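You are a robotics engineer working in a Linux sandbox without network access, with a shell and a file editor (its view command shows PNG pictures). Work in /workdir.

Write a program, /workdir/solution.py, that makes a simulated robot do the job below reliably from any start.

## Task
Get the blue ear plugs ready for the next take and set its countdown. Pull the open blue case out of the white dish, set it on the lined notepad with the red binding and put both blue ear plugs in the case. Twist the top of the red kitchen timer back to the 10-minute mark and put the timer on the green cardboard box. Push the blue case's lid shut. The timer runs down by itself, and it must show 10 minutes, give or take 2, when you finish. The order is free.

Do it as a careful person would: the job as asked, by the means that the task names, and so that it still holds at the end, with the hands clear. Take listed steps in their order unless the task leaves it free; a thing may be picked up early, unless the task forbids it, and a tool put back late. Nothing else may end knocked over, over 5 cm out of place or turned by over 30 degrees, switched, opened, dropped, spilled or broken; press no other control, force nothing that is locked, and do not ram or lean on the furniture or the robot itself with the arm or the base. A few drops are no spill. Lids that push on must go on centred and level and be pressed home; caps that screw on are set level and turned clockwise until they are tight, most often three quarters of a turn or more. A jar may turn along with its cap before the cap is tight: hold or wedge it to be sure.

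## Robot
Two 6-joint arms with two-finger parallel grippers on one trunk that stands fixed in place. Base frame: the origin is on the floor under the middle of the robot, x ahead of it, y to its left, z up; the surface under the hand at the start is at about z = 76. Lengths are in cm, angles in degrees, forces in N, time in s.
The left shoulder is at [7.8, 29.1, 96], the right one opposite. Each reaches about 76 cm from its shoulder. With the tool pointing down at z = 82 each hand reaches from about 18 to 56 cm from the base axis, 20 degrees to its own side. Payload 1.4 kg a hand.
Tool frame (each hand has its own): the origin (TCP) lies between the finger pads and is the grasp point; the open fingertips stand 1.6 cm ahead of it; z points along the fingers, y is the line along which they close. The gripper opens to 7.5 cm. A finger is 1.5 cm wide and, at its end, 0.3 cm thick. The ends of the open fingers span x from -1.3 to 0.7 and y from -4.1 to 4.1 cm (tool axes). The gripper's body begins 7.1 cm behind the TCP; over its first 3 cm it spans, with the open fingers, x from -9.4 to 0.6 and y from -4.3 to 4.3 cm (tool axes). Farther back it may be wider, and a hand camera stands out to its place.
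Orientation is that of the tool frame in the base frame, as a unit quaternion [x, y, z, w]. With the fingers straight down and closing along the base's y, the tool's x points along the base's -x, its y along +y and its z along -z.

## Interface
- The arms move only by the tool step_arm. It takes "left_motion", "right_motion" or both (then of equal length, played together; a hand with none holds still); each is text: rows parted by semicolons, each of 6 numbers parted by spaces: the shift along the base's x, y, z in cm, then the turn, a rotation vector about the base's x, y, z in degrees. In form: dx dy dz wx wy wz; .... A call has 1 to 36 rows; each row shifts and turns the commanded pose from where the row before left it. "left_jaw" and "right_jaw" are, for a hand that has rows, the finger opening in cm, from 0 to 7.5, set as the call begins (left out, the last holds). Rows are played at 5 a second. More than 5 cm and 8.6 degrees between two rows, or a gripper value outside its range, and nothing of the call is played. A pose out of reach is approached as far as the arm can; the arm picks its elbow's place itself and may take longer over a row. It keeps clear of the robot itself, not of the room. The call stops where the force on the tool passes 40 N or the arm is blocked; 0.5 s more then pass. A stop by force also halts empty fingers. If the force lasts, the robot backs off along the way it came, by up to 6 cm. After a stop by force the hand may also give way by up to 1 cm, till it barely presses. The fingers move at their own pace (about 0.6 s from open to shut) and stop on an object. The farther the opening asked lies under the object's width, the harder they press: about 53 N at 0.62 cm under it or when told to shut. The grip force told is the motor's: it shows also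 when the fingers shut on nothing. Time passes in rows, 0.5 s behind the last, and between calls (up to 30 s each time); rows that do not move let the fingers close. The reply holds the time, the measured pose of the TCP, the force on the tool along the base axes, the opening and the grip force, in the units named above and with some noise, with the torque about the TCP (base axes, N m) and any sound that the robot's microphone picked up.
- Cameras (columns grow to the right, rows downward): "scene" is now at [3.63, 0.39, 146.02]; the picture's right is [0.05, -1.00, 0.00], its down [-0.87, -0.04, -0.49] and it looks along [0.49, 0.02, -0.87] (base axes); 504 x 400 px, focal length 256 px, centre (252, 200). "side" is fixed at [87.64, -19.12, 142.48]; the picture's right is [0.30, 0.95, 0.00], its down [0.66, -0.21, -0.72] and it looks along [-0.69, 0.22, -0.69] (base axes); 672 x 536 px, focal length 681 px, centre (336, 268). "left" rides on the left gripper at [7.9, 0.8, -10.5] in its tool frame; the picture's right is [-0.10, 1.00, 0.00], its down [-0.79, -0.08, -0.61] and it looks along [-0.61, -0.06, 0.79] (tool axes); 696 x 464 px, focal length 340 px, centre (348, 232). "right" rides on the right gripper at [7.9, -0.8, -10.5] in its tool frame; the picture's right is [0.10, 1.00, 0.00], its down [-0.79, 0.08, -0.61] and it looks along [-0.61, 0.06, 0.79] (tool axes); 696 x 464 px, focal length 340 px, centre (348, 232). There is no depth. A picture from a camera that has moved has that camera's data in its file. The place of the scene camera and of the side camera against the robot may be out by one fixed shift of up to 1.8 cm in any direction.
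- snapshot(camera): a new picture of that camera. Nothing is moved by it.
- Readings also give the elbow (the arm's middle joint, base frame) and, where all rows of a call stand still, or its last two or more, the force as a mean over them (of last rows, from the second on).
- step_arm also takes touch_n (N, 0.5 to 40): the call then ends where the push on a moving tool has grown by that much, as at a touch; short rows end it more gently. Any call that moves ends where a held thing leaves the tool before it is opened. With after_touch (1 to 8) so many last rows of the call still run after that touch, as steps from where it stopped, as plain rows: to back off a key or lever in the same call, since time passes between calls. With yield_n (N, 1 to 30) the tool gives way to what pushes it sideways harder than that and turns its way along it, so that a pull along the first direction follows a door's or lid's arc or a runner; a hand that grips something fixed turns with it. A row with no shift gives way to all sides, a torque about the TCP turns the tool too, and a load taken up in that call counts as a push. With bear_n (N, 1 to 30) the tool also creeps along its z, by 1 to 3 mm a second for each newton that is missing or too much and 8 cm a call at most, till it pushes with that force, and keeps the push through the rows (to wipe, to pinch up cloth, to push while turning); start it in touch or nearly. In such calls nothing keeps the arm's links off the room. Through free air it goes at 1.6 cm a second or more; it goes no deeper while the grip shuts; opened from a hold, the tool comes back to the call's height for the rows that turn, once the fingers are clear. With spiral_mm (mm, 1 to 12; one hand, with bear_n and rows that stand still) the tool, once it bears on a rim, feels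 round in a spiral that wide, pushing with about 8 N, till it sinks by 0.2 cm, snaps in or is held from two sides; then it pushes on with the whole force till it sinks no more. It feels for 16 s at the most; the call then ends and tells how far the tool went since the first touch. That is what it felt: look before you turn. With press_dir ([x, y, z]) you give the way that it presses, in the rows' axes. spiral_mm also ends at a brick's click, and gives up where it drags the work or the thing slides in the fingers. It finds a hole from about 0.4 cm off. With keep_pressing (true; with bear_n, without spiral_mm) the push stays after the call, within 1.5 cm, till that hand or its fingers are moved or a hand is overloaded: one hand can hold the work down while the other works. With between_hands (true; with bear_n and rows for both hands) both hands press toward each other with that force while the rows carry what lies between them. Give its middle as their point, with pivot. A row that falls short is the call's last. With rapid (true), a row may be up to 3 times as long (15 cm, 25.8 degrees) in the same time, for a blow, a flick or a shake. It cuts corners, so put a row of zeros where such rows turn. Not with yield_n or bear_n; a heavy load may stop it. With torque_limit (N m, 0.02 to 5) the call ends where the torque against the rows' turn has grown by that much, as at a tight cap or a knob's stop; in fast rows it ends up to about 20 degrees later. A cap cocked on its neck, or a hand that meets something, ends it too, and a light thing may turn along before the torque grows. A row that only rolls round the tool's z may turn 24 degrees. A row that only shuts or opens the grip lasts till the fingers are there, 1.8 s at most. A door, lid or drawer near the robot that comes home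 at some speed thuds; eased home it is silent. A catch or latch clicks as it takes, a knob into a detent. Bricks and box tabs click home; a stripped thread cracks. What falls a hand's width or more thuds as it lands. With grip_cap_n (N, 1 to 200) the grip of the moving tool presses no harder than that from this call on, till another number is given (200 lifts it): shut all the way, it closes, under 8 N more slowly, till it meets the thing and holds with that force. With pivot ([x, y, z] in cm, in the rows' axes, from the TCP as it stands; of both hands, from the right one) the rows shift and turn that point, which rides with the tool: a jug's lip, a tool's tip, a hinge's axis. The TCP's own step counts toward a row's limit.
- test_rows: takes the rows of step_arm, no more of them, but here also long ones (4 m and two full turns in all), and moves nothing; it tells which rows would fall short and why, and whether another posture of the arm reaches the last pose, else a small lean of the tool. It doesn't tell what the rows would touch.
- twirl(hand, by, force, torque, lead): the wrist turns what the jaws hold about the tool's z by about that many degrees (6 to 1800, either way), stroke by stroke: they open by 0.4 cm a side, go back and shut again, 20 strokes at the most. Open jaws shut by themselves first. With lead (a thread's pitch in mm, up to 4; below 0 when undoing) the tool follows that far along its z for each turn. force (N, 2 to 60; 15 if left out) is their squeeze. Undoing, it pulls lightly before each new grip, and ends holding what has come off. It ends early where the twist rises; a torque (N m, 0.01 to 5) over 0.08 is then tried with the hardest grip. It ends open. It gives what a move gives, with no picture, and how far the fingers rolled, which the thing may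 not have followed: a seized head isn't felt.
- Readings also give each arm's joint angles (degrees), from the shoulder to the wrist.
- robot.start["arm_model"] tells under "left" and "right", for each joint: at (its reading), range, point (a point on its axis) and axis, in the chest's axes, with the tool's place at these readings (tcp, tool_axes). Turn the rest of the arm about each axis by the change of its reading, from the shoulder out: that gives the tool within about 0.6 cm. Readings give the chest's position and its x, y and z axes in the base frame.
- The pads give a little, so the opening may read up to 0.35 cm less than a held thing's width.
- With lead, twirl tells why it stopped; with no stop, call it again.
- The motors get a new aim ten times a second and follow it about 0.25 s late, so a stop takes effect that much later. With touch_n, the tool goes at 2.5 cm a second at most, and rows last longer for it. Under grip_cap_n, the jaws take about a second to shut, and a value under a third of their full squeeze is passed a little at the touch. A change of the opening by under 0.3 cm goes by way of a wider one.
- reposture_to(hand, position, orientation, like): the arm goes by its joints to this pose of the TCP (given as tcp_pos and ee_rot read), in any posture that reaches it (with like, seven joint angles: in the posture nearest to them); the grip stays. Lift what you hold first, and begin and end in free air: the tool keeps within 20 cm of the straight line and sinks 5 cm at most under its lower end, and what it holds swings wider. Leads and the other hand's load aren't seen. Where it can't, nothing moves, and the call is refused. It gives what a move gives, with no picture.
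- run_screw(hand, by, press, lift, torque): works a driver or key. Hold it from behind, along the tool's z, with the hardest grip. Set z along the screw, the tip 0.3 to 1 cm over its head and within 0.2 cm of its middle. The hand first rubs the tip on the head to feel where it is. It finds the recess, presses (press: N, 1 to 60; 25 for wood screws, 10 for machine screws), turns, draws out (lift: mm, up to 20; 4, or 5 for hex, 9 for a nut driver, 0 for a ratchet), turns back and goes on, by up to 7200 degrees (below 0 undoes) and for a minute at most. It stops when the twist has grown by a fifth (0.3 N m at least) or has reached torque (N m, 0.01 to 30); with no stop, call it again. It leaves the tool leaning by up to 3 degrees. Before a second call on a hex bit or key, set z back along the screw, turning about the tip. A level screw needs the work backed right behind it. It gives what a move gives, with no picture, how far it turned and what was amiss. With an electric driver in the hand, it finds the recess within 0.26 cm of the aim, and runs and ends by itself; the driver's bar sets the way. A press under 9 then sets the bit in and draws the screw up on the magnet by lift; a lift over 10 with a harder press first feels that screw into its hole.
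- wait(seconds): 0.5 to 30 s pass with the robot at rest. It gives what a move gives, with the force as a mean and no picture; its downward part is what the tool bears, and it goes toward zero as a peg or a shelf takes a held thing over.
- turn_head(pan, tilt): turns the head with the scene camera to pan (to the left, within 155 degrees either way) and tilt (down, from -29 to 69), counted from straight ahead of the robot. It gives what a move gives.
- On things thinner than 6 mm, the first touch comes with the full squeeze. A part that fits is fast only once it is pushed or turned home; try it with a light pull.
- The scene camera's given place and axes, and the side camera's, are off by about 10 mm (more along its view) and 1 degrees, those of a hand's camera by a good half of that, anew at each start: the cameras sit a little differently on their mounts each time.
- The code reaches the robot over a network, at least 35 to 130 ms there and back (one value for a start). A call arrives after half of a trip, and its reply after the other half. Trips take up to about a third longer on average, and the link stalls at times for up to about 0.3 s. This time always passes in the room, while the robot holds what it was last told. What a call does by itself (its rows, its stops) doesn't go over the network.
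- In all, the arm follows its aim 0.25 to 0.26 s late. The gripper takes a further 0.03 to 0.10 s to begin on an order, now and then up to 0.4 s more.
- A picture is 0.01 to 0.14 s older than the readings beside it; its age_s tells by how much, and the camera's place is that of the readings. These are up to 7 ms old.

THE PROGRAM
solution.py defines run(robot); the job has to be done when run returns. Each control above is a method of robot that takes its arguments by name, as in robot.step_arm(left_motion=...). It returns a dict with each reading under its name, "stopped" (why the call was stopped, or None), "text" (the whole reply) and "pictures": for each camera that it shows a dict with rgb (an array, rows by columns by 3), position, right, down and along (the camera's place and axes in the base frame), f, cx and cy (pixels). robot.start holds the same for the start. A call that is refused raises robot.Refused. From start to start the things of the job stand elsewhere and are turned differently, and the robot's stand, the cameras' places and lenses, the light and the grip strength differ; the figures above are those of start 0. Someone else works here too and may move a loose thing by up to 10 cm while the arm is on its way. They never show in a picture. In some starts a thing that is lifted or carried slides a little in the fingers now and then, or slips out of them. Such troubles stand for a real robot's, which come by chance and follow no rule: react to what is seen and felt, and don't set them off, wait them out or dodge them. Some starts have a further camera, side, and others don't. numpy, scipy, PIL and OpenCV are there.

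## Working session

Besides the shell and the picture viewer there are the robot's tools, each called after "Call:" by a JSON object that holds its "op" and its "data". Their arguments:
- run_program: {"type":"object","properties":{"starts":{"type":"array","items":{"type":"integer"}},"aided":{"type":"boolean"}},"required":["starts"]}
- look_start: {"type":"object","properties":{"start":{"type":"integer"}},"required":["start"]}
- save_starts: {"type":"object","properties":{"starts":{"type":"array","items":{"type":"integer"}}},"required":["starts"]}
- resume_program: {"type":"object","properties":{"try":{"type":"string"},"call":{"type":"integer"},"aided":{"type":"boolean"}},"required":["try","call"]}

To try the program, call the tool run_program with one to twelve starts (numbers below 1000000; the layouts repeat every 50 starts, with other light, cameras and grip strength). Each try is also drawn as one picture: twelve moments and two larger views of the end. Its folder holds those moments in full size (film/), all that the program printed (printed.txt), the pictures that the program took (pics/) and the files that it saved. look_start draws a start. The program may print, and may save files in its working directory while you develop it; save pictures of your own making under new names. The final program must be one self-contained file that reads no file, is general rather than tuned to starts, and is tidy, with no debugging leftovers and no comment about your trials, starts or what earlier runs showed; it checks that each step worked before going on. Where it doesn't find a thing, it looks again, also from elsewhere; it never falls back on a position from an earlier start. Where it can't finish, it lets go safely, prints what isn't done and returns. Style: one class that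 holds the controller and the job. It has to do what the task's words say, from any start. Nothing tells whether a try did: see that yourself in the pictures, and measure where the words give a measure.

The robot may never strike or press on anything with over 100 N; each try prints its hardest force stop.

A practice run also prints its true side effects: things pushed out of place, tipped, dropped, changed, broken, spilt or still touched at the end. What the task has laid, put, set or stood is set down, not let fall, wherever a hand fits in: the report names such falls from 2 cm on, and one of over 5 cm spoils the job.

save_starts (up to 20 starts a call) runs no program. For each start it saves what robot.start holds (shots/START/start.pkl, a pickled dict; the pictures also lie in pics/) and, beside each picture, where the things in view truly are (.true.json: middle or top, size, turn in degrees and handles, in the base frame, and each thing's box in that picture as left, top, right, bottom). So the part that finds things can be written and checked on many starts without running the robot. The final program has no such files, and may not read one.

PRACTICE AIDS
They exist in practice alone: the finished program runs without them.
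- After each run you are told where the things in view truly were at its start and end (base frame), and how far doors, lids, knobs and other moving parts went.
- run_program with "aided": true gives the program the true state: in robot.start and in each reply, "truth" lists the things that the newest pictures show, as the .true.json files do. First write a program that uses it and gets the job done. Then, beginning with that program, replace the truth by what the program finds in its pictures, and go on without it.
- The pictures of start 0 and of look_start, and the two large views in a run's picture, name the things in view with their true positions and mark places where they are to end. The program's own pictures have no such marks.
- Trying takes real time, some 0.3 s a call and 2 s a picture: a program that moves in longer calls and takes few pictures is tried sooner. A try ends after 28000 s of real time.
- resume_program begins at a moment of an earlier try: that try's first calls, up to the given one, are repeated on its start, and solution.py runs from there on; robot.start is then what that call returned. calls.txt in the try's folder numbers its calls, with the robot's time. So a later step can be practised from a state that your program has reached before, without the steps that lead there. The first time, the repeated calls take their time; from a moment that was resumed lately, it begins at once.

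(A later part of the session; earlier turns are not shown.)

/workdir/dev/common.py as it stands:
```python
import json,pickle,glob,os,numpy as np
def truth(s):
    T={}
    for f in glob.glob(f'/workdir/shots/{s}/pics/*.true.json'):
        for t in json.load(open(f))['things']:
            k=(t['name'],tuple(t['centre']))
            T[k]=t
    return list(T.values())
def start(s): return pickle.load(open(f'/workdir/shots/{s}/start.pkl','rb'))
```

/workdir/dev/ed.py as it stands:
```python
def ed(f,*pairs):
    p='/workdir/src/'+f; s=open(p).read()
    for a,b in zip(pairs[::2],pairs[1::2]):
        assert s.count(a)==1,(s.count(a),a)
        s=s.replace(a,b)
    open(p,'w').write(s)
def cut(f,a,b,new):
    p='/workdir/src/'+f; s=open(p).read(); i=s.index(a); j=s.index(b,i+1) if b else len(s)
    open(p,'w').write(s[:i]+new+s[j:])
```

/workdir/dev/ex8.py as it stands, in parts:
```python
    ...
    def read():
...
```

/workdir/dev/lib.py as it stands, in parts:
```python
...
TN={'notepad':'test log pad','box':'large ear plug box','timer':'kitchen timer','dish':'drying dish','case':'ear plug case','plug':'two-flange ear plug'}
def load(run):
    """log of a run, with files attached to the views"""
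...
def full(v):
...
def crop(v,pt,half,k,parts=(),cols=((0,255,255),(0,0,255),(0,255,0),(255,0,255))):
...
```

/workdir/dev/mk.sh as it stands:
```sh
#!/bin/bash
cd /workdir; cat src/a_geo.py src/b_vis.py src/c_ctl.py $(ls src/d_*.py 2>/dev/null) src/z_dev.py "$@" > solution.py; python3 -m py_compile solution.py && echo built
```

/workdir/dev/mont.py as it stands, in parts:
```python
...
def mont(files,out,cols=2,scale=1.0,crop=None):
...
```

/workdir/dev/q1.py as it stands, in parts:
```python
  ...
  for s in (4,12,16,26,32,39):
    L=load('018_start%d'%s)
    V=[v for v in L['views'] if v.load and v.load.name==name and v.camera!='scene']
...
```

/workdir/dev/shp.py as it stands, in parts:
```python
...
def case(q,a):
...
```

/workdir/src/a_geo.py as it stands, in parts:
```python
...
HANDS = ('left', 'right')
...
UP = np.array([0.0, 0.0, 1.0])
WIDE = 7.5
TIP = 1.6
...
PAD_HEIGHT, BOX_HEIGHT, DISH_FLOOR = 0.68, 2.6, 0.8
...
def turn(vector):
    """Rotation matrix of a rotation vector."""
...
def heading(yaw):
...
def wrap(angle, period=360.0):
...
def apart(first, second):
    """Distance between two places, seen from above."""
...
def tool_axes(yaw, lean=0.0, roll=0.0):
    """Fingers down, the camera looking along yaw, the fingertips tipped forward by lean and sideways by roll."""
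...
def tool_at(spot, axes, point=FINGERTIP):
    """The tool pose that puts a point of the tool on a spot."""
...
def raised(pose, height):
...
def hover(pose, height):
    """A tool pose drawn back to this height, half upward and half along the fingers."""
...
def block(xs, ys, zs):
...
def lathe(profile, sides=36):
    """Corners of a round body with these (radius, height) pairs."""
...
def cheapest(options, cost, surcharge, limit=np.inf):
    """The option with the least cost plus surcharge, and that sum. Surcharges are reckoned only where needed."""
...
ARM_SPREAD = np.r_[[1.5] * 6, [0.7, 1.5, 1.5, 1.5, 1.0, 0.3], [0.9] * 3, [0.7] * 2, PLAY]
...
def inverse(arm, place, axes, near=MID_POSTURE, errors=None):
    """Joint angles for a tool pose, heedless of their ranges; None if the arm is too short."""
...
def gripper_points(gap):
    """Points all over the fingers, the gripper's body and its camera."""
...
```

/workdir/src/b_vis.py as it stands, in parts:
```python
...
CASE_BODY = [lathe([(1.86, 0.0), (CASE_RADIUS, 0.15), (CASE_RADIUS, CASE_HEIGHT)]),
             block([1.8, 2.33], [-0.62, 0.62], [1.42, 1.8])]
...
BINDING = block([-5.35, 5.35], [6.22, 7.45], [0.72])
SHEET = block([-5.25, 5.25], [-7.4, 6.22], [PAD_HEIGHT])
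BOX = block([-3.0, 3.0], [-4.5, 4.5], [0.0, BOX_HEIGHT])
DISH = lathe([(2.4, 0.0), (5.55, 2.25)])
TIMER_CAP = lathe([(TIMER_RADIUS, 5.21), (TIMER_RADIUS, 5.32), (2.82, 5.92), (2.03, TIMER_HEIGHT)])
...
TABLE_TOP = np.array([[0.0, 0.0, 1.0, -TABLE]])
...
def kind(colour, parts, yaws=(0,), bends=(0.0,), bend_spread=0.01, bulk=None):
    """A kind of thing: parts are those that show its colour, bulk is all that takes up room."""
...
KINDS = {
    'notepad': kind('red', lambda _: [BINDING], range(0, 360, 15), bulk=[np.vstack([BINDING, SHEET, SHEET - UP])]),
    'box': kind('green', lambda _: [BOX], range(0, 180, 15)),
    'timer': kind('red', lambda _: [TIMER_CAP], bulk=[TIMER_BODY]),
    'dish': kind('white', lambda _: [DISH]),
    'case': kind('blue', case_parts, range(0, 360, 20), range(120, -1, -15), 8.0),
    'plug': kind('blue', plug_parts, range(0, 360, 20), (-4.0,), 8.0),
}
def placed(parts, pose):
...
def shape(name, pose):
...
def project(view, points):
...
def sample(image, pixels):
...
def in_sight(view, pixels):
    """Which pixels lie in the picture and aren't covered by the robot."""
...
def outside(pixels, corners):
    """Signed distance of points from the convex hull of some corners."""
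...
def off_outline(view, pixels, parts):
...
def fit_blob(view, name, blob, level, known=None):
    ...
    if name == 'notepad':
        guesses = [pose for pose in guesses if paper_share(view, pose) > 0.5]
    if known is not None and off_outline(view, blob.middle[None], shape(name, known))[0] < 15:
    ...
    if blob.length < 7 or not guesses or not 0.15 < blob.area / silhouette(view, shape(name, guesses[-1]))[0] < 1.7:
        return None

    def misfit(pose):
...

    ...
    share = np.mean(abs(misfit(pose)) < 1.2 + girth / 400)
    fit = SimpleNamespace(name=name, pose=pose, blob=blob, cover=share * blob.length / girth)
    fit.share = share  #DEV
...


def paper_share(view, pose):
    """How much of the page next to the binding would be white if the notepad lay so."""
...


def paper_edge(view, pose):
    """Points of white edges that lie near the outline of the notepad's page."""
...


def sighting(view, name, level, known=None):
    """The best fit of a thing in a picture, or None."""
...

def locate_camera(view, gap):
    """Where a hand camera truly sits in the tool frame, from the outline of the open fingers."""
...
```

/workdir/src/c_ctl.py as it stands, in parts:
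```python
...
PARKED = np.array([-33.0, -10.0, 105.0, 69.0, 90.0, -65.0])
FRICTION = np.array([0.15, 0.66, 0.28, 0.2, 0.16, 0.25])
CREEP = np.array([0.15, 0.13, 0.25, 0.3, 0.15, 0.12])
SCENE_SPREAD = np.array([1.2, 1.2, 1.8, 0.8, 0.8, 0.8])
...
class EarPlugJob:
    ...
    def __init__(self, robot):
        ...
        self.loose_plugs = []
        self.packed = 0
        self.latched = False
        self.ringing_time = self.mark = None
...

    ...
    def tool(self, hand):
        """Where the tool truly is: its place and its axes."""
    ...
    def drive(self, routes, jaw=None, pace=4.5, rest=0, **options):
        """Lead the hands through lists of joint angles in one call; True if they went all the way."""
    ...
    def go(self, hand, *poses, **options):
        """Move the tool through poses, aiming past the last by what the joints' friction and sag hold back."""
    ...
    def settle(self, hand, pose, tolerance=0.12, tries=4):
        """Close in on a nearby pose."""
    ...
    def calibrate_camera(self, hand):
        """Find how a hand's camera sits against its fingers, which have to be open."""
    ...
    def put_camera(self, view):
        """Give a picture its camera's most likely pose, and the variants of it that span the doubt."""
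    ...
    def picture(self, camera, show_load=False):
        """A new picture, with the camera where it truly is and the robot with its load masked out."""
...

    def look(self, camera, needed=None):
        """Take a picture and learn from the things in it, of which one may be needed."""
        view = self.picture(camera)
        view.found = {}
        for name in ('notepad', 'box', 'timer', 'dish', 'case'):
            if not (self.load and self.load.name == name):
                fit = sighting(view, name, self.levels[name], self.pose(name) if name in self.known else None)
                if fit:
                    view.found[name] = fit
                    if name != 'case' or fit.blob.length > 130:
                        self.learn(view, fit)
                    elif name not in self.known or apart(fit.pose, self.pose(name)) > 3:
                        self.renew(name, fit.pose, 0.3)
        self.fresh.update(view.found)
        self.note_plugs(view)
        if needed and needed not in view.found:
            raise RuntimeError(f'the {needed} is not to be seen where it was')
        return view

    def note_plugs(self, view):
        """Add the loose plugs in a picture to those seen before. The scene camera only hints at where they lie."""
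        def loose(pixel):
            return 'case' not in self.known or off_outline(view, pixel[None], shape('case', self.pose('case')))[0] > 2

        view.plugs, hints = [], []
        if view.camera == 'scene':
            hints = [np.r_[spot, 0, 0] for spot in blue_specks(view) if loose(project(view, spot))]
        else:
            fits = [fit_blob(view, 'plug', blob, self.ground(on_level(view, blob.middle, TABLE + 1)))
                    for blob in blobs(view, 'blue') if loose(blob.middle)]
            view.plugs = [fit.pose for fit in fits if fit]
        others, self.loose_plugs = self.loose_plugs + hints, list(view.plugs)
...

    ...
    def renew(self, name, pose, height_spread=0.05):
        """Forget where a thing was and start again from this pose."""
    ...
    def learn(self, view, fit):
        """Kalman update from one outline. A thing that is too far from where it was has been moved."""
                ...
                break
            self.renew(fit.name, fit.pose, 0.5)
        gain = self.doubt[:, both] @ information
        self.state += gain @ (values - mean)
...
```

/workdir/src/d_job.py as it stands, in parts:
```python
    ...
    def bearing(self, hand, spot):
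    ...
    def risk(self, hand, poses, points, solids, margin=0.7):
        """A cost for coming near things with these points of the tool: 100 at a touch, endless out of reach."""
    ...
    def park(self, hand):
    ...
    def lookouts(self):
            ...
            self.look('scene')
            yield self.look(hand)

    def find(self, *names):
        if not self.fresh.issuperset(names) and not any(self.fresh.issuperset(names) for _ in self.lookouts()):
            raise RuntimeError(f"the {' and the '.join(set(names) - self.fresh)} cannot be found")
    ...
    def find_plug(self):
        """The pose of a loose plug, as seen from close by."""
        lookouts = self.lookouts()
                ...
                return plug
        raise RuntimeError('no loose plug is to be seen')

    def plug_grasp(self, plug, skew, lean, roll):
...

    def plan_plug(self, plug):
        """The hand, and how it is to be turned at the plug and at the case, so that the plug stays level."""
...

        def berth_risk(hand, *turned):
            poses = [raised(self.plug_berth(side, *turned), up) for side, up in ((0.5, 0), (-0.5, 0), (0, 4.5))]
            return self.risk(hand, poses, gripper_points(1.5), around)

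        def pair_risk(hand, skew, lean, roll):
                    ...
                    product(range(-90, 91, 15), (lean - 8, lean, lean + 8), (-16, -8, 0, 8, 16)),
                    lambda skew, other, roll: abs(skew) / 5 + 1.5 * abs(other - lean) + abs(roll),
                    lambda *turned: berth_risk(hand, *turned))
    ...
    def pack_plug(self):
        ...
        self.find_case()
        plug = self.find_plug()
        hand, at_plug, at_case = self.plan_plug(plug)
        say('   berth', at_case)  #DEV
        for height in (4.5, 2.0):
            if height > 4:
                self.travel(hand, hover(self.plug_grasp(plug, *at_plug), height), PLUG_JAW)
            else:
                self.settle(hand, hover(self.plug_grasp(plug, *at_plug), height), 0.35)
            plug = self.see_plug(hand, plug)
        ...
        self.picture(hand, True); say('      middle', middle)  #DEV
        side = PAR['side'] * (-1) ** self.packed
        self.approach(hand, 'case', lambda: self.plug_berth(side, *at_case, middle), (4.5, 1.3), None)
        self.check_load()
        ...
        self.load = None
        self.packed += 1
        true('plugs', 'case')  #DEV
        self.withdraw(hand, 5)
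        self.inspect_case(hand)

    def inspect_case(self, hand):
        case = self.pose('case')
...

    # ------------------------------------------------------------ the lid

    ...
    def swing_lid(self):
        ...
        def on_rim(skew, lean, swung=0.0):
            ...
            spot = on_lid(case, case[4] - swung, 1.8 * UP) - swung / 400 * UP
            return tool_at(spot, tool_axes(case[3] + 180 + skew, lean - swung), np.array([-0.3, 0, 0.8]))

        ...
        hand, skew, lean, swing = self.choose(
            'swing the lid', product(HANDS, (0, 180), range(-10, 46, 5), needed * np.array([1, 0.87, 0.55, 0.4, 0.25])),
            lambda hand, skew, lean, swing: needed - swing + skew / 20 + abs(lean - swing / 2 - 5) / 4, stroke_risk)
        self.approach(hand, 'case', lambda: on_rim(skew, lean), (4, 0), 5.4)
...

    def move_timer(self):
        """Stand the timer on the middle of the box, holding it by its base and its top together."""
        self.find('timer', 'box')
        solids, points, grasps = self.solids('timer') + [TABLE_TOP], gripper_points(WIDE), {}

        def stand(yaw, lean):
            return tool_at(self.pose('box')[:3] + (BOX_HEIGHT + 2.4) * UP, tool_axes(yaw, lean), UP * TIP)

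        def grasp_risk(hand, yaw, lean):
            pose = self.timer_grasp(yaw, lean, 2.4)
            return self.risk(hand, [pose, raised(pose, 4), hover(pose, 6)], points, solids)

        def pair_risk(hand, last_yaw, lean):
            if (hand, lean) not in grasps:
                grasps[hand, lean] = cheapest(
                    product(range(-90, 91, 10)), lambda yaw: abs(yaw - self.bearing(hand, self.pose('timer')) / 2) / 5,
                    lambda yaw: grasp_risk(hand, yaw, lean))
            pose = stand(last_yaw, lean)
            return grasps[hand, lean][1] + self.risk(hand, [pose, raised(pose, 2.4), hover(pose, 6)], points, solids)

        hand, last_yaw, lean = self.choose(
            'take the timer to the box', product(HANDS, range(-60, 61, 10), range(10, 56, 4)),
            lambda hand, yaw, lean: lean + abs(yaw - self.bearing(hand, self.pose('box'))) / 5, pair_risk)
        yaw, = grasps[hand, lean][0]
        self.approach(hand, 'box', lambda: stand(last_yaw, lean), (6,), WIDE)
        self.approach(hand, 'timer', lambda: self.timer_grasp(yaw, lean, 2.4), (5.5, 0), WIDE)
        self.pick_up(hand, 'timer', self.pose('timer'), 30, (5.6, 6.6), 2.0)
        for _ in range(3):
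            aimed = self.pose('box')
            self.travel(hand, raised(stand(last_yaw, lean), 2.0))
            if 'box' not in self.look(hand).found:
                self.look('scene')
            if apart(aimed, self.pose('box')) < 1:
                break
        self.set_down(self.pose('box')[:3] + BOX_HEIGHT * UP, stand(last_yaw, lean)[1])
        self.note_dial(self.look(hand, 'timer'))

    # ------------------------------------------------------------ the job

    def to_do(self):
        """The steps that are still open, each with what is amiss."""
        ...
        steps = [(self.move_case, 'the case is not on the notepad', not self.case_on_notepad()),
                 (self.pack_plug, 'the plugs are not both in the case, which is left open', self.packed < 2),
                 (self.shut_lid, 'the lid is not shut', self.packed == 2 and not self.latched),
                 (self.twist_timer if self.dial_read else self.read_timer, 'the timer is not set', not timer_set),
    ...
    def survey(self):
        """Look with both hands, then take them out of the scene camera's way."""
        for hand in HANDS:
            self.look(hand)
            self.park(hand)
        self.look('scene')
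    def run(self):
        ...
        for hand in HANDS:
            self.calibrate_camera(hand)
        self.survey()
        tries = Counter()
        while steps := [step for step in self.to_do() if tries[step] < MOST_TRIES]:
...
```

View /workdir/dev/m.png

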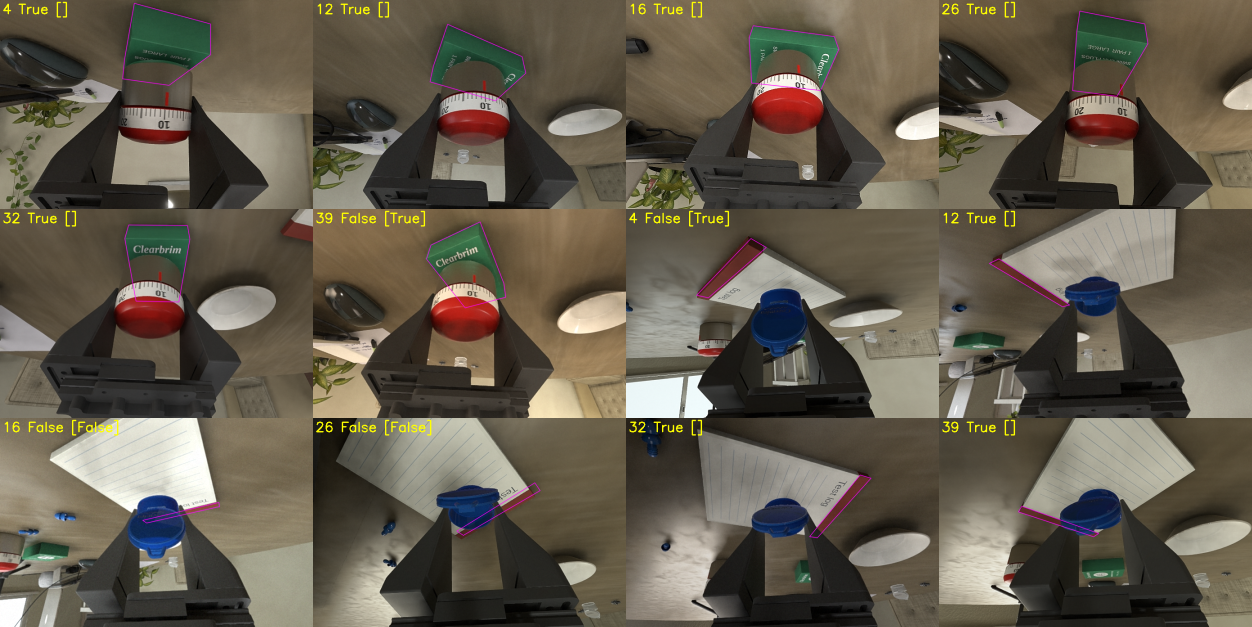

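```bash
cd /workdir/dev; python3 - <<'E'
from ed import *
cut('c_ctl.py',"    def look(self","    def note_plugs(self",'''    def look(self, camera, needed=None):
        """Take a picture and learn from it. Where several things seem to have moved, it is the camera that is out."""
        view, slot = self.picture(camera), self.slots[camera]
        names = [name for name in KINDS if name not in ('plug', self.load and self.load.name)]
        before = self.state.copy(), self.doubt.copy(), self.known.copy()
        if self.study(view, names) > 1:
            self.state, self.doubt, self.known = before
            self.doubt[slot, slot] += (ARM_SPREAD if camera in HANDS else SCENE_SPREAD) ** 2 / 2
            self.put_camera(view)
            self.study(view, sorted(names, key=lambda name: name in view.found and not view.found[name].moved))
        self.fresh.update(view.found)
        self.note_plugs(view)
        if needed and needed not in view.found:
            raise RuntimeError(f'the {needed} is not to be seen where it was')
        return view

    def study(self, view, names):
        """Find things in a picture; gives how many have moved. A far view of the case is too vague to learn from."""
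        view.found = {}
        for name in names:
            fit = sighting(view, name, self.levels[name], self.pose(name) if name in self.known else None)
            if fit:
                view.found[name] = fit
                if name != 'case' or fit.blob.length > 130:
                    self.learn(view, fit)
                elif name not in self.known or apart(fit.pose, self.pose(name)) > 3:
                    self.renew(name, fit.pose, 0.3)
        return sum(fit.moved for fit in view.found.values())

''')
ed('c_ctl.py',"""            self.renew(fit.name, fit.pose, 0.5)
""","""            fit.moved = True
            self.renew(fit.name, fit.pose, 0.5)
""")
ed('b_vis.py',"cover=share * blob.length / girth)","cover=share * blob.length / girth, moved=False)",
"""    'notepad': kind('red', lambda _: [BINDING], range(0, 360, 15), bulk=[np.vstack([BINDING, SHEET, SHEET - UP])]),
""","",
"""    'plug': kind(""","""    'notepad': kind('red', lambda _: [BINDING], range(0, 360, 15), bulk=[np.vstack([BINDING, SHEET, SHEET - UP])]),
    'plug': kind(""",
"if paper_share(view, pose) > 0.5]","if colour_share(view, 'white', PAGE_SPOTS, pose) > 0.5]",
"DISH = lathe(","PAGE_SPOTS = block(np.linspace(-4, 4, 5), [4.5, 3.0, 1.0], [PAD_HEIGHT])\nBOX_SPOTS = block(np.linspace(-2.6, 2.6, 4), np.linspace(-4.1, 4.1, 6), [0.4, 2.2])\nDISH = lathe(")
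cut('b_vis.py',"def paper_share(","def paper_edge(",'''def colour_share(view, colour, spots, pose):
    """The share of some spots of a thing, as far as they are in sight, that show a colour."""
    pixels = project(view, placed([spots], pose)[0])
    pixels = pixels[in_sight(view, pixels)]
    return sample(view.masks[colour], pixels).mean() if len(pixels) > 3 else 0.0


''')
ed('d_job.py',"""            return tool_at(spot, tool_axes(case[3] + 180 + skew, lean - swung), np.array([-0.3, 0, 0.8]))""",
"""            return tool_at(spot, tool_axes(case[3] + 180, lean - swung) @ turn(UP * skew), np.array([-0.3, 0, 0.8]))""",
"product(HANDS, (0, 180), range(-10, 46, 5), needed","product(HANDS, (0, 180), range(-20, 46, 5), needed",
"needed - swing + skew / 20 +","needed - swing + skew / 3 +",
"""            self.look(hand)
            self.park(hand)
        self.look('scene')
""","""            self.look(hand)
        self.drive({hand: [PARKED] for hand in HANDS})
        self.look('scene')
""",
"""way.\"\"\"
        for hand in HANDS:
""","""way.\"\"\"
        self.drive({hand: [SURVEYING] for hand in HANDS}, WIDE, rest=2)
        for hand in HANDS:
""",
"""            self.calibrate_camera(hand)
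""","""            self.calibrate_camera(hand)
            self.look(hand)
""",
"""                    self.survey()""","""                    for hand in HANDS:
                        self.park(hand)
                    self.survey()""")
cut('d_job.py',"    def move_timer(self","    # ------------------------------------------------------------ the job",'''    def move_timer(self):
        """Stand the timer on the middle of the box."""
        self.find('timer', 'box')
        solids, points, grasps = self.solids('timer') + [TABLE_TOP], gripper_points(WIDE), {}

        def height(lean):
            return max(2.4, (lean - 34) / 6)

        def stand(yaw, lean):
            return tool_at(self.pose('box')[:3] + (BOX_HEIGHT + height(lean)) * UP, tool_axes(yaw, lean), UP * TIP)

        def grasp_risk(hand, yaw, lean):
            pose = self.timer_grasp(yaw, lean, height(lean))
            return self.risk(hand, [pose, raised(pose, 4), hover(pose, 6)], points, solids)

        def pair_risk(hand, last_yaw, lean):
            if (hand, lean) not in grasps:
                grasps[hand, lean] = cheapest(
                    product(range(-90, 91, 10)), lambda yaw: abs(yaw - self.bearing(hand, self.pose('timer')) / 2) / 5,
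                    lambda yaw: grasp_risk(hand, yaw, lean))
            pose = stand(last_yaw, lean)
            return grasps[hand, lean][1] + self.risk(hand, [pose, raised(pose, 2.4), hover(pose, 6)], points, solids)

        hand, last_yaw, lean = self.choose(
            'take the timer to the box', product(HANDS, range(-60, 61, 10), range(10, 64, 4)),
            lambda hand, yaw, lean: lean + abs(yaw - self.bearing(hand, self.pose('box'))) / 5, pair_risk)
        yaw, = grasps[hand, lean][0]
        self.approach(hand, 'box', lambda: stand(last_yaw, lean), (6,), WIDE)
        self.approach(hand, 'timer', lambda: self.timer_grasp(yaw, lean, height(lean)), (6, 3.5 * (lean > 35)), WIDE)
        self.settle(hand, self.timer_grasp(yaw, lean, height(lean)), 0.2)
        self.pick_up(hand, 'timer', self.pose('timer'), 30, (5.6, 6.6), 2.0)
        for _ in range(3):
            aimed = self.pose('box')
            self.travel(hand, raised(stand(last_yaw, lean), 2.0))
            self.look('scene')
            view = self.look(hand)
            if apart(aimed, self.pose('box')) < 1 and colour_share(view, 'green', BOX_SPOTS, self.pose('box')) > 0.6:
                break
        else:
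            raise RuntimeError('the box is no longer where it was')
        say('      green', colour_share(view, 'green', BOX_SPOTS, self.pose('box')))  #DEV
        self.set_down(self.pose('box')[:3] + BOX_HEIGHT * UP, stand(last_yaw, lean)[1])
        self.note_dial(self.look(hand, 'timer'))

''')
E
python3 - <<'E'
from lib import *
L=load('018_start16')
for h,s in zip(HANDS,(1,-1)): print(inverse(L['arms'][h],np.array([36,s*14,99.]),tool_axes(-s*8,20)))
ims=[]
for r in ['018_start%d'%s for s in (4,7,12,16,26,28,32,39)]+['016_start%d'%s for s in (0,4,16,26)]:
    L=load(r)
    for v in [v for v in L['views'] if getattr(v,'tag','')=='inspect'][:2]:
        im=crop(v,v.est['case'][:3]+UP,50,2); im=np.clip(255*(im/255.)**0.6*1.15,0,255).astype(np.uint8); cv2.putText(im,r[9:],(3,195),0,0.5,(0,0,255),1); ims.append(im)
mont(ims,'m.png',6)
E
```

```text
[29.02  6.43 95.25 59.55 97.04 19.85]
[29.01  6.43 95.24 59.57 97.04 19.84]
```

View /workdir/dev/m.png

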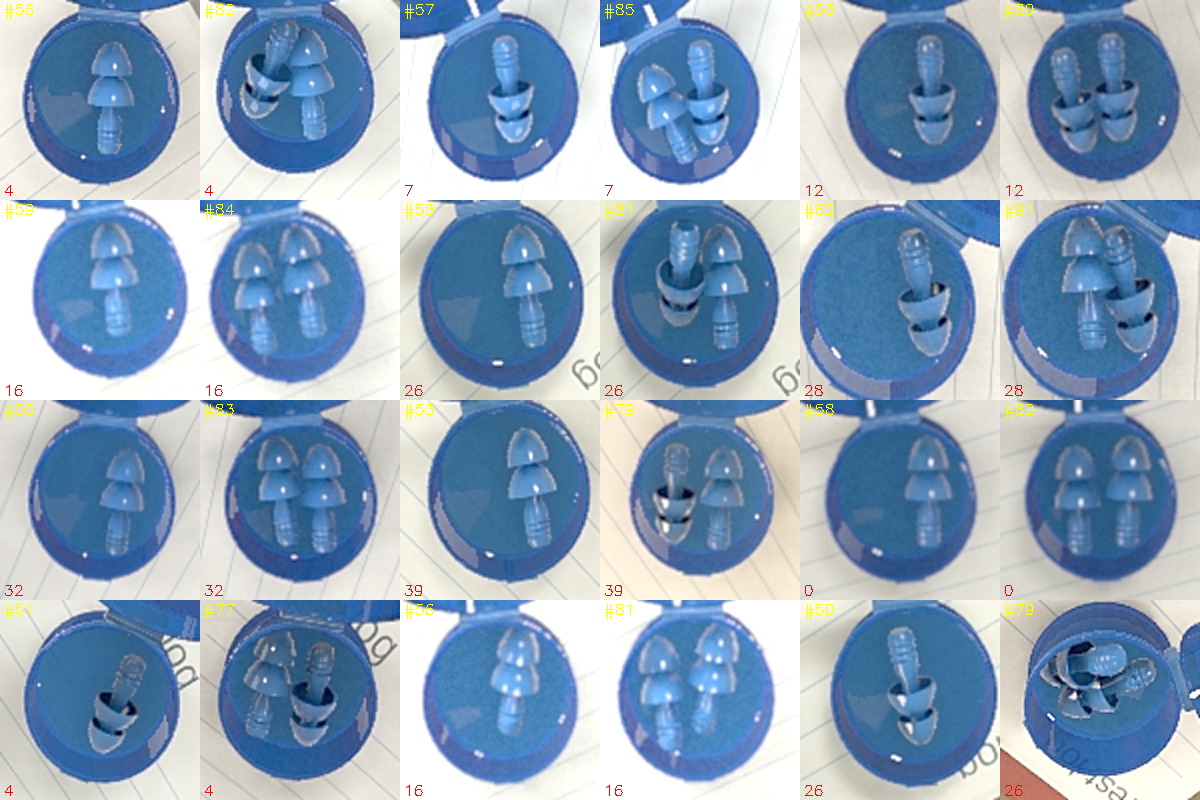

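```bash
cd /workdir/dev; python3 - <<'E'
from ed import *
ed('c_ctl.py',"FRICTION = ","SURVEYING = np.array([29.0, 6.0, 95.0, 60.0, 97.0, 20.0])\nFRICTION = ")
E
cat > t_in2.py <<'E'
from lib import *
PROFILE=np.array([(1.28,0.13),(1.08,0.32),(0.83,0.45),(0.6,0.49),(0.55,0.33),(0.28,0.47),(-0.09,0.59),(-0.15,0.27),(-1.27,0.29)])
def scores(view,case,mode):
    steps=np.arange(-60,61)/20
    grid=block(steps,steps,[0.68]).reshape(121,121,3)
    pix=project(view,grid+case[:3])
    raw=view.rgb
    flat=sample(raw@np.float32(mode['w']),pix)/np.median(sample(raw[...,2],pix)[40:80,40:80])
    flat=np.log(flat+mode['c']).astype(np.float32)
    inside=np.hypot(grid[...,0],grid[...,1])<mode['R']
    inside&=outside(pix.reshape(-1,2),project(view,placed(CASE_BODY,case)[0])).reshape(121,121)<-mode['m']
    gx,gy=np.gradient(flat); mag=np.hypot(gx,gy); k=inside/(mag+mode['t']); gx*=k; gy*=k
    maps=[]
    for yaw in range(0,360,6):
        poly=(np.vstack([PROFILE,PROFILE[::-1]*[1,-1]])*mode['g'])@turn(UP*yaw)[:2,:2].T
        m=np.zeros((65,65),np.uint8); cv2.fillPoly(m,[np.round((poly[:,::-1]*20+32)*16).astype(np.int32)],255,cv2.LINE_AA,4)
        tx,ty=np.gradient(cv2.GaussianBlur(m/np.float32(255),(0,0),mode['s']))
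        maps.append((cv2.filter2D(gx,-1,tx)+cv2.filter2D(gy,-1,ty))/np.hypot(tx,ty).sum())
    maps=np.array(maps)*(np.hypot(grid[...,0],grid[...,1])<1.25); out=[]
    for _ in range(3):
        a,i,j=np.unravel_index(maps.argmax(),maps.shape); out.append((maps[a,i,j],steps[i],steps[j],6*a))
        rel=(grid-grid[i,j])@turn(UP*6*a)
        maps[:,(abs(rel[...,1])<0.6)&(abs(rel[...,0])<1.5)]=0
    return out
V=[]
for d in sorted(glob.glob('/workdir/runs/*_start*')):
    if int(d.split('/')[-1][:3])<int(sys.argv[1]) or not os.path.exists(d+'/log.pkl'): continue
    L=load(d)
    for v in L['views']:
        if getattr(v,'tag','')=='inspect' and 'plugs' in v.truth:
            v.count=sum(apart(p['centre'],v.truth[TN['case']]['centre'])<1.7 for p in v.truth['plugs']); v.run=d.split('/')[-1]; V.append(full(v))
if __name__=='__main__':
  base=dict(w=[1,0,0],c=0.1,R=2.2,m=3,t=0.05,g=1.0,s=0.8)
  for ch in [{},dict(w=[1,0.3,0]),dict(w=[1,0.5,-0.2]),dict(c=0.3,t=0.025),dict(t=0.02),dict(t=0.1),dict(g=1.06),dict(g=0.95),dict(s=1.3),dict(s=0.5),dict(m=5),dict(R=1.9)]:
    mode=base|ch; S=[(v,scores(v,v.est['case'],mode)) for v in V]
    pos=sorted(s[i][0] for v,s in S for i in range(v.count)); neg=sorted(s[v.count][0] for v,s in S)
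    print(ch,len(V),'pos',np.array(pos[:5]),round(np.median(pos),2),'neg',np.array(neg[-4:]))
E
python3 t_in2.py 14
```

```text
{} 26 pos [0.28 0.33 0.35 0.35 0.4 ] 0.51 neg [0.29 0.3  0.32 0.32]
{'w': [1, 0.3, 0]} 26 pos [0.29 0.31 0.32 0.33 0.39] 0.49 neg [0.29 0.29 0.29 0.3 ]
{'w': [1, 0.5, -0.2]} 26 pos [0.32 0.34 0.34 0.36 0.4 ] 0.51 neg [0.31 0.31 0.31 0.32]
{'c': 0.3, 't': 0.025} 26 pos [0.29 0.35 0.36 0.37 0.42] 0.54 neg [0.31 0.32 0.33 0.34]
{'t': 0.02} 26 pos [0.32 0.38 0.4  0.41 0.45] 0.58 neg [0.35 0.36 0.38 0.38]
{'t': 0.1} 26 pos [0.24 0.27 0.29 0.3  0.34] 0.43 neg [0.23 0.24 0.25 0.26]
{'g': 1.06} 26 pos [0.27 0.3  0.31 0.33 0.33] 0.51 neg [0.29 0.29 0.29 0.31]
{'g': 0.95} 26 pos [0.31 0.33 0.34 0.34 0.36] 0.47 neg [0.3  0.3  0.32 0.37]
{'s': 1.3} 26 pos [0.23 0.29 0.3  0.3  0.34] 0.44 neg [0.25 0.26 0.27 0.29]
{'s': 0.5} 26 pos [0.31 0.36 0.38 0.38 0.44] 0.55 neg [0.3  0.32 0.32 0.33]
{'m': 5} 26 pos [0.28 0.33 0.35 0.35 0.39] 0.52 neg [0.29 0.3  0.32 0.32]
{'R': 1.9} 26 pos [0.28 0.33 0.35 0.35 0.4 ] 0.51 neg [0.29 0.29 0.32 0.32]
```

```bash
cd /workdir/dev; python3 - <<'E'
s=open('t_in2.py').read()
a=s.index("    gx,gy=np.gradient(flat)"); b=s.index("V=[]")
s=s[:a]+'''    gx,gy=np.gradient(flat); mag=np.hypot(gx,gy); k=inside/(mag+mode['t']); gx*=k; gy*=k
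    mag=np.hypot(gx,gy)+1e-6
    F=[gx,gy,mode['u']*(gx*gx-gy*gy)/mag,mode['u']*2*gx*gy/mag,mode['e']*mag]
    K=[];M=[]
    for yaw in range(0,360,9):
        poly=(np.vstack([PROFILE,PROFILE[::-1]*[1,-1]])*mode['g'])@turn(UP*yaw)[:2,:2].T
        m=np.zeros((65,65),np.uint8); cv2.fillPoly(m,[np.round((poly[:,::-1]*20+32)*16).astype(np.int32)],255,cv2.LINE_AA,4)
        tx,ty=np.gradient(cv2.GaussianBlur(m/np.float32(255),(0,0),mode['s'])); tm=np.hypot(tx,ty)+1e-9
        K.append(np.array([tx,ty,(tx*tx-ty*ty)/tm,2*tx*ty/tm,tm])/tm.sum()); M.append(m)
    out=[]
    for _ in range(3):
        maps=np.array([sum(cv2.filter2D(f,-1,t) for f,t in zip(F,k)) for k in K])*(np.hypot(grid[...,0],grid[...,1])<1.25)
        a,i,j=np.unravel_index(maps.argmax(),maps.shape); out.append((maps[a,i,j],steps[i],steps[j],9*a))
        for f in F: f[i-32:i+33,j-32:j+33]*=cv2.dilate(M[a],np.ones((mode['d'],)*2,np.uint8))<128
    return out
'''+s[b:]
a=s.index("  base=dict"); b=s.index("    mode=base|ch")
s=s[:a]+'''  base=dict(w=[1,0.5,-0.2],c=0.1,R=2.0,m=3,t=0.05,g=1.0,s=0.6,u=0,e=0,d=7)
  for ch in eval(sys.argv[2]):
'''+s[b:]
open('t_in2.py','w').write(s)
E
python3 t_in2.py 14 "[{},dict(u=0.5),dict(u=1),dict(u=1,e=0.5),dict(u=1,t=0.12)]" & python3 t_in2.py 14 "[dict(u=1,w=[1,0,0]),dict(u=1,d=9),dict(u=1,d=5),dict(u=1,w=[1,0,0],t=0.15),dict(u=3)]"; wait
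```

```text
{'u': 1, 'w': [1, 0, 0]} 26 pos [0.38 0.48 0.62 0.65 0.67] 0.95 neg [0.34 0.35 0.37 0.37]
{'u': 1, 'd': 9} 26 pos [0.38 0.46 0.61 0.61 0.62] 0.94 neg [0.37 0.38 0.38 0.39]
{'u': 1, 'd': 5} 26 pos [0.43 0.5  0.61 0.68 0.7 ] 0.94 neg [0.38 0.38 0.38 0.41]
{'u': 1, 'w': [1, 0, 0], 't': 0.15} 26 pos [0.27 0.36 0.46 0.48 0.49] 0.71 neg [0.21 0.23 0.23 0.25]
{'u': 3} 26 pos [0.71 0.93 1.19 1.27 1.27] 1.8 neg [0.7  0.71 0.74 0.76]
{} 26 pos [0.25 0.27 0.35 0.36 0.36] 0.53 neg [0.22 0.22 0.24 0.24]
{'u': 0.5} 26 pos [0.31 0.37 0.48 0.5  0.51] 0.73 neg [0.29 0.3  0.31 0.32]
{'u': 1} 26 pos [0.41 0.48 0.61 0.64 0.67] 0.94 neg [0.38 0.38 0.38 0.41]
{'u': 1, 'e': 0.5} 26 pos [0.57 0.71 0.94 0.95 0.97] 1.32 neg [0.59 0.6  0.61 0.61]
{'u': 1, 't': 0.12} 26 pos [0.31 0.39 0.48 0.52 0.54] 0.76 neg [0.27 0.27 0.28 0.29]
```

```bash
cd /workdir/dev; python3 - <<'E'
from ed import *
ed('b_vis.py',"def locate_camera(",'''def edge_directions(image, faint):
    """The direction of the slope at each pixel, with and without its sign; it counts less where it is faint."""
    slope = np.dot(np.dstack(np.gradient(image)), [1, 1j])
    strength, angle = abs(slope) / (abs(slope) + faint), np.angle(slope)
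    return strength * np.array([np.cos(angle), np.sin(angle), np.cos(2 * angle), np.sin(2 * angle)])


def plugs_in_case(view, case):
    """Where plugs lie in the open case, in its own frame. Blue on blue, they show only by their edges."""
    steps = np.arange(-60, 61) / 20
    grid = block(steps, steps, [0.68])
    radius = np.hypot(*np.meshgrid(steps, steps))
    pixels = project(view, placed([grid], case)[0])
    inside = (radius < 2) & (off_outline(view, pixels, placed(CASE_BODY, case)) < -3).reshape(radius.shape)
    red, blue = (sample(view.rgb[..., channel], pixels).reshape(radius.shape) for channel in (0, 2))
    edges = inside * edge_directions(np.log(red + 0.1 * np.median(blue[radius < 1]) + 1), 0.15)
    yaws, shadows, patterns, found = range(0, 360, 9), [], [], []
    for yaw in yaws:
        shadow = np.zeros((65, 65), np.uint8)
        for part in shape('plug', np.array([0, 0, 0, yaw, 0])):
            cv2.fillConvexPoly(shadow, cv2.convexHull(np.int32(part[:, 1::-1] * 320 + 512)), 255, cv2.LINE_AA, 4)
        pattern = edge_directions(cv2.GaussianBlur(shadow / 255, (0, 0), 0.6), 10)
        patterns.append(pattern / np.hypot(*pattern[:2]).sum())
        shadows.append(cv2.dilate(shadow, np.ones((7, 7), np.uint8)))
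    for _ in range(2):
        match = (radius < 1.25) * [sum(map(cv2.filter2D, edges, [-1] * 4, pattern)) for pattern in patterns]
        best, row, column = np.unravel_index(match.argmax(), match.shape)
        view.match = getattr(view, 'match', []) + [round(match.max(), 2)]  #DEV
        if match.max() > 0.33:
            found.append(np.array([steps[row], steps[column], 0.0, yaws[best]]))
            edges[:, row - 32:row + 33, column - 32:column + 33] *= shadows[best] < 128
    return found


def locate_camera(''')
ed('c_ctl.py',"        self.packed = 0\n","        self.packed_plugs = []\n        self.plugs_laid = self.plugs_in = 0\n",
"view.plugs = [fit.pose for fit in fits if fit]","view.plugs = [fit.pose for fit in fits if fit and fit.pose[0] < 68]")
ed('d_job.py',"""        raise RuntimeError('no loose plug is to be seen')
""","""        return None
""",
'"""The pose of a loose plug, as seen from close by."""','"""The pose of a loose plug, as seen from close by, or None if there is none."""',
"""        plug = self.find_plug()
""","""        plug = self.find_plug()
        if plug is None:
            self.inspect_case()
            self.plugs_in = max(self.plugs_in, min(self.plugs_laid, 2))
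            if self.plugs_in < 2:
                raise RuntimeError('no loose plug is to be seen')
            return
""",
"""        side = PAR['side'] * (-1) ** self.packed
""","""        side = self.free_side(at_case[0])
""",
"""        self.packed += 1
""","""        self.plugs_laid += 1
        self.plugs_in += 1
""",
"self.inspect_case(hand)","self.inspect_case()",
"""            poses = [raised(self.plug_berth(side, *turned), up) for side, up in ((0.5, 0), (-0.5, 0), (0, 4.5))]
            return self.risk(hand, poses, gripper_points(1.5), around)
""","""            pose = self.plug_berth(self.free_side(turned[0]), *turned)
            return self.risk(hand, [pose, hover(pose, 4.5)], gripper_points(1.5), around)

        def crossing(skew):
            return sum(max(abs(wrap(skew - other[3], 180)) - 10, 0) for other in self.packed_plugs)
""",
"lambda skew, other, roll: abs(skew) / 5 + 1.5","lambda skew, other, roll: abs(skew) / 5 + crossing(skew) + 1.5",
"""    def plan_plug(self""","""    def free_side(self, skew):
        \"\"\"How far to the left of the case's middle the next plug is to go.\"\"\"
        return -0.5 if sum(other[:3] @ heading(skew - 90) for other in self.packed_plugs) > 0 else 0.5

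    def plan_plug(self""",
"self.packed < 2","self.plugs_in < 2","self.packed == 2","self.plugs_in == 2")
cut('d_job.py',"    def inspect_case(self","    # ------------------------------------------------------------ the lid",'''    def inspect_case(self):
        """Look into the case and count the plugs."""
        case, solids, points = self.pose('case'), self.solids(), gripper_points(5.4)

        def viewpoint(skew, lean):
            return tool_at(case[:3], tool_axes(case[3] + 180 + skew, lean), np.array([4.0, 0, 9.0]))

        hand, skew, lean = self.choose(
            'look into the case', product(HANDS, range(-90, 91, 30), range(-8, 50, 8)),
            lambda hand, skew, lean: abs(skew) / 5 + abs(lean + 3) + apart(self.tool(hand)[0], case) / 2,
            lambda hand, *turned: self.risk(hand, [viewpoint(*turned)], points, solids))
        self.travel(hand, viewpoint(skew, lean), 5.4)
        view = self.look(hand, 'case')
        self.packed_plugs = plugs_in_case(view, self.pose('case'))
        self.plugs_in = min(len(self.packed_plugs), 2 - bool(view.plugs))
        view.tag = 'inspect'; say('      INSIDE', view.match, self.packed_plugs); true('plugs', 'case')  #DEV

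''')
E
cat > t_in3.py <<'E'
from lib import *
pos=[];neg=[]
for d in sorted(glob.glob('/workdir/runs/*_start*')):
    if int(d.split('/')[-1][:3])<int(sys.argv[1]) or not os.path.exists(d+'/log.pkl'): continue
    L=load(d)
    for v in L['views']:
        if getattr(v,'tag','')=='inspect' and 'plugs' in v.truth:
            n=sum(apart(p['centre'],v.truth[TN['case']]['centre'])<1.7 for p in v.truth['plugs']); v=full(v); v.match=[]
            plugs_in_case(v,v.est['case']); r=d.split('/')[-1]
            pos+=[(float(m),r,v.n) for m in v.match[:n]]; neg+=[(float(m),r,v.n) for m in v.match[n:]]
print(len(pos),sorted(pos)[:6]);print(len(neg),sorted(neg)[-5:])
E
python3 t_in3.py 14; ./mk.sh
```

```text
38 [(0.26, '016_start26', 79), (0.32, '018_start26', 81), (0.44, '016_start26', 79), (0.48, '018_start16', 84), (0.48, '018_start7', 85), (0.5, '018_start28', 91)]
14 [(0.2, '018_start16', 59), (0.22, '018_start26', 53), (0.22, '018_start39', 53), (0.24, '018_start7', 57), (0.26, '018_start4', 56)]
built
```

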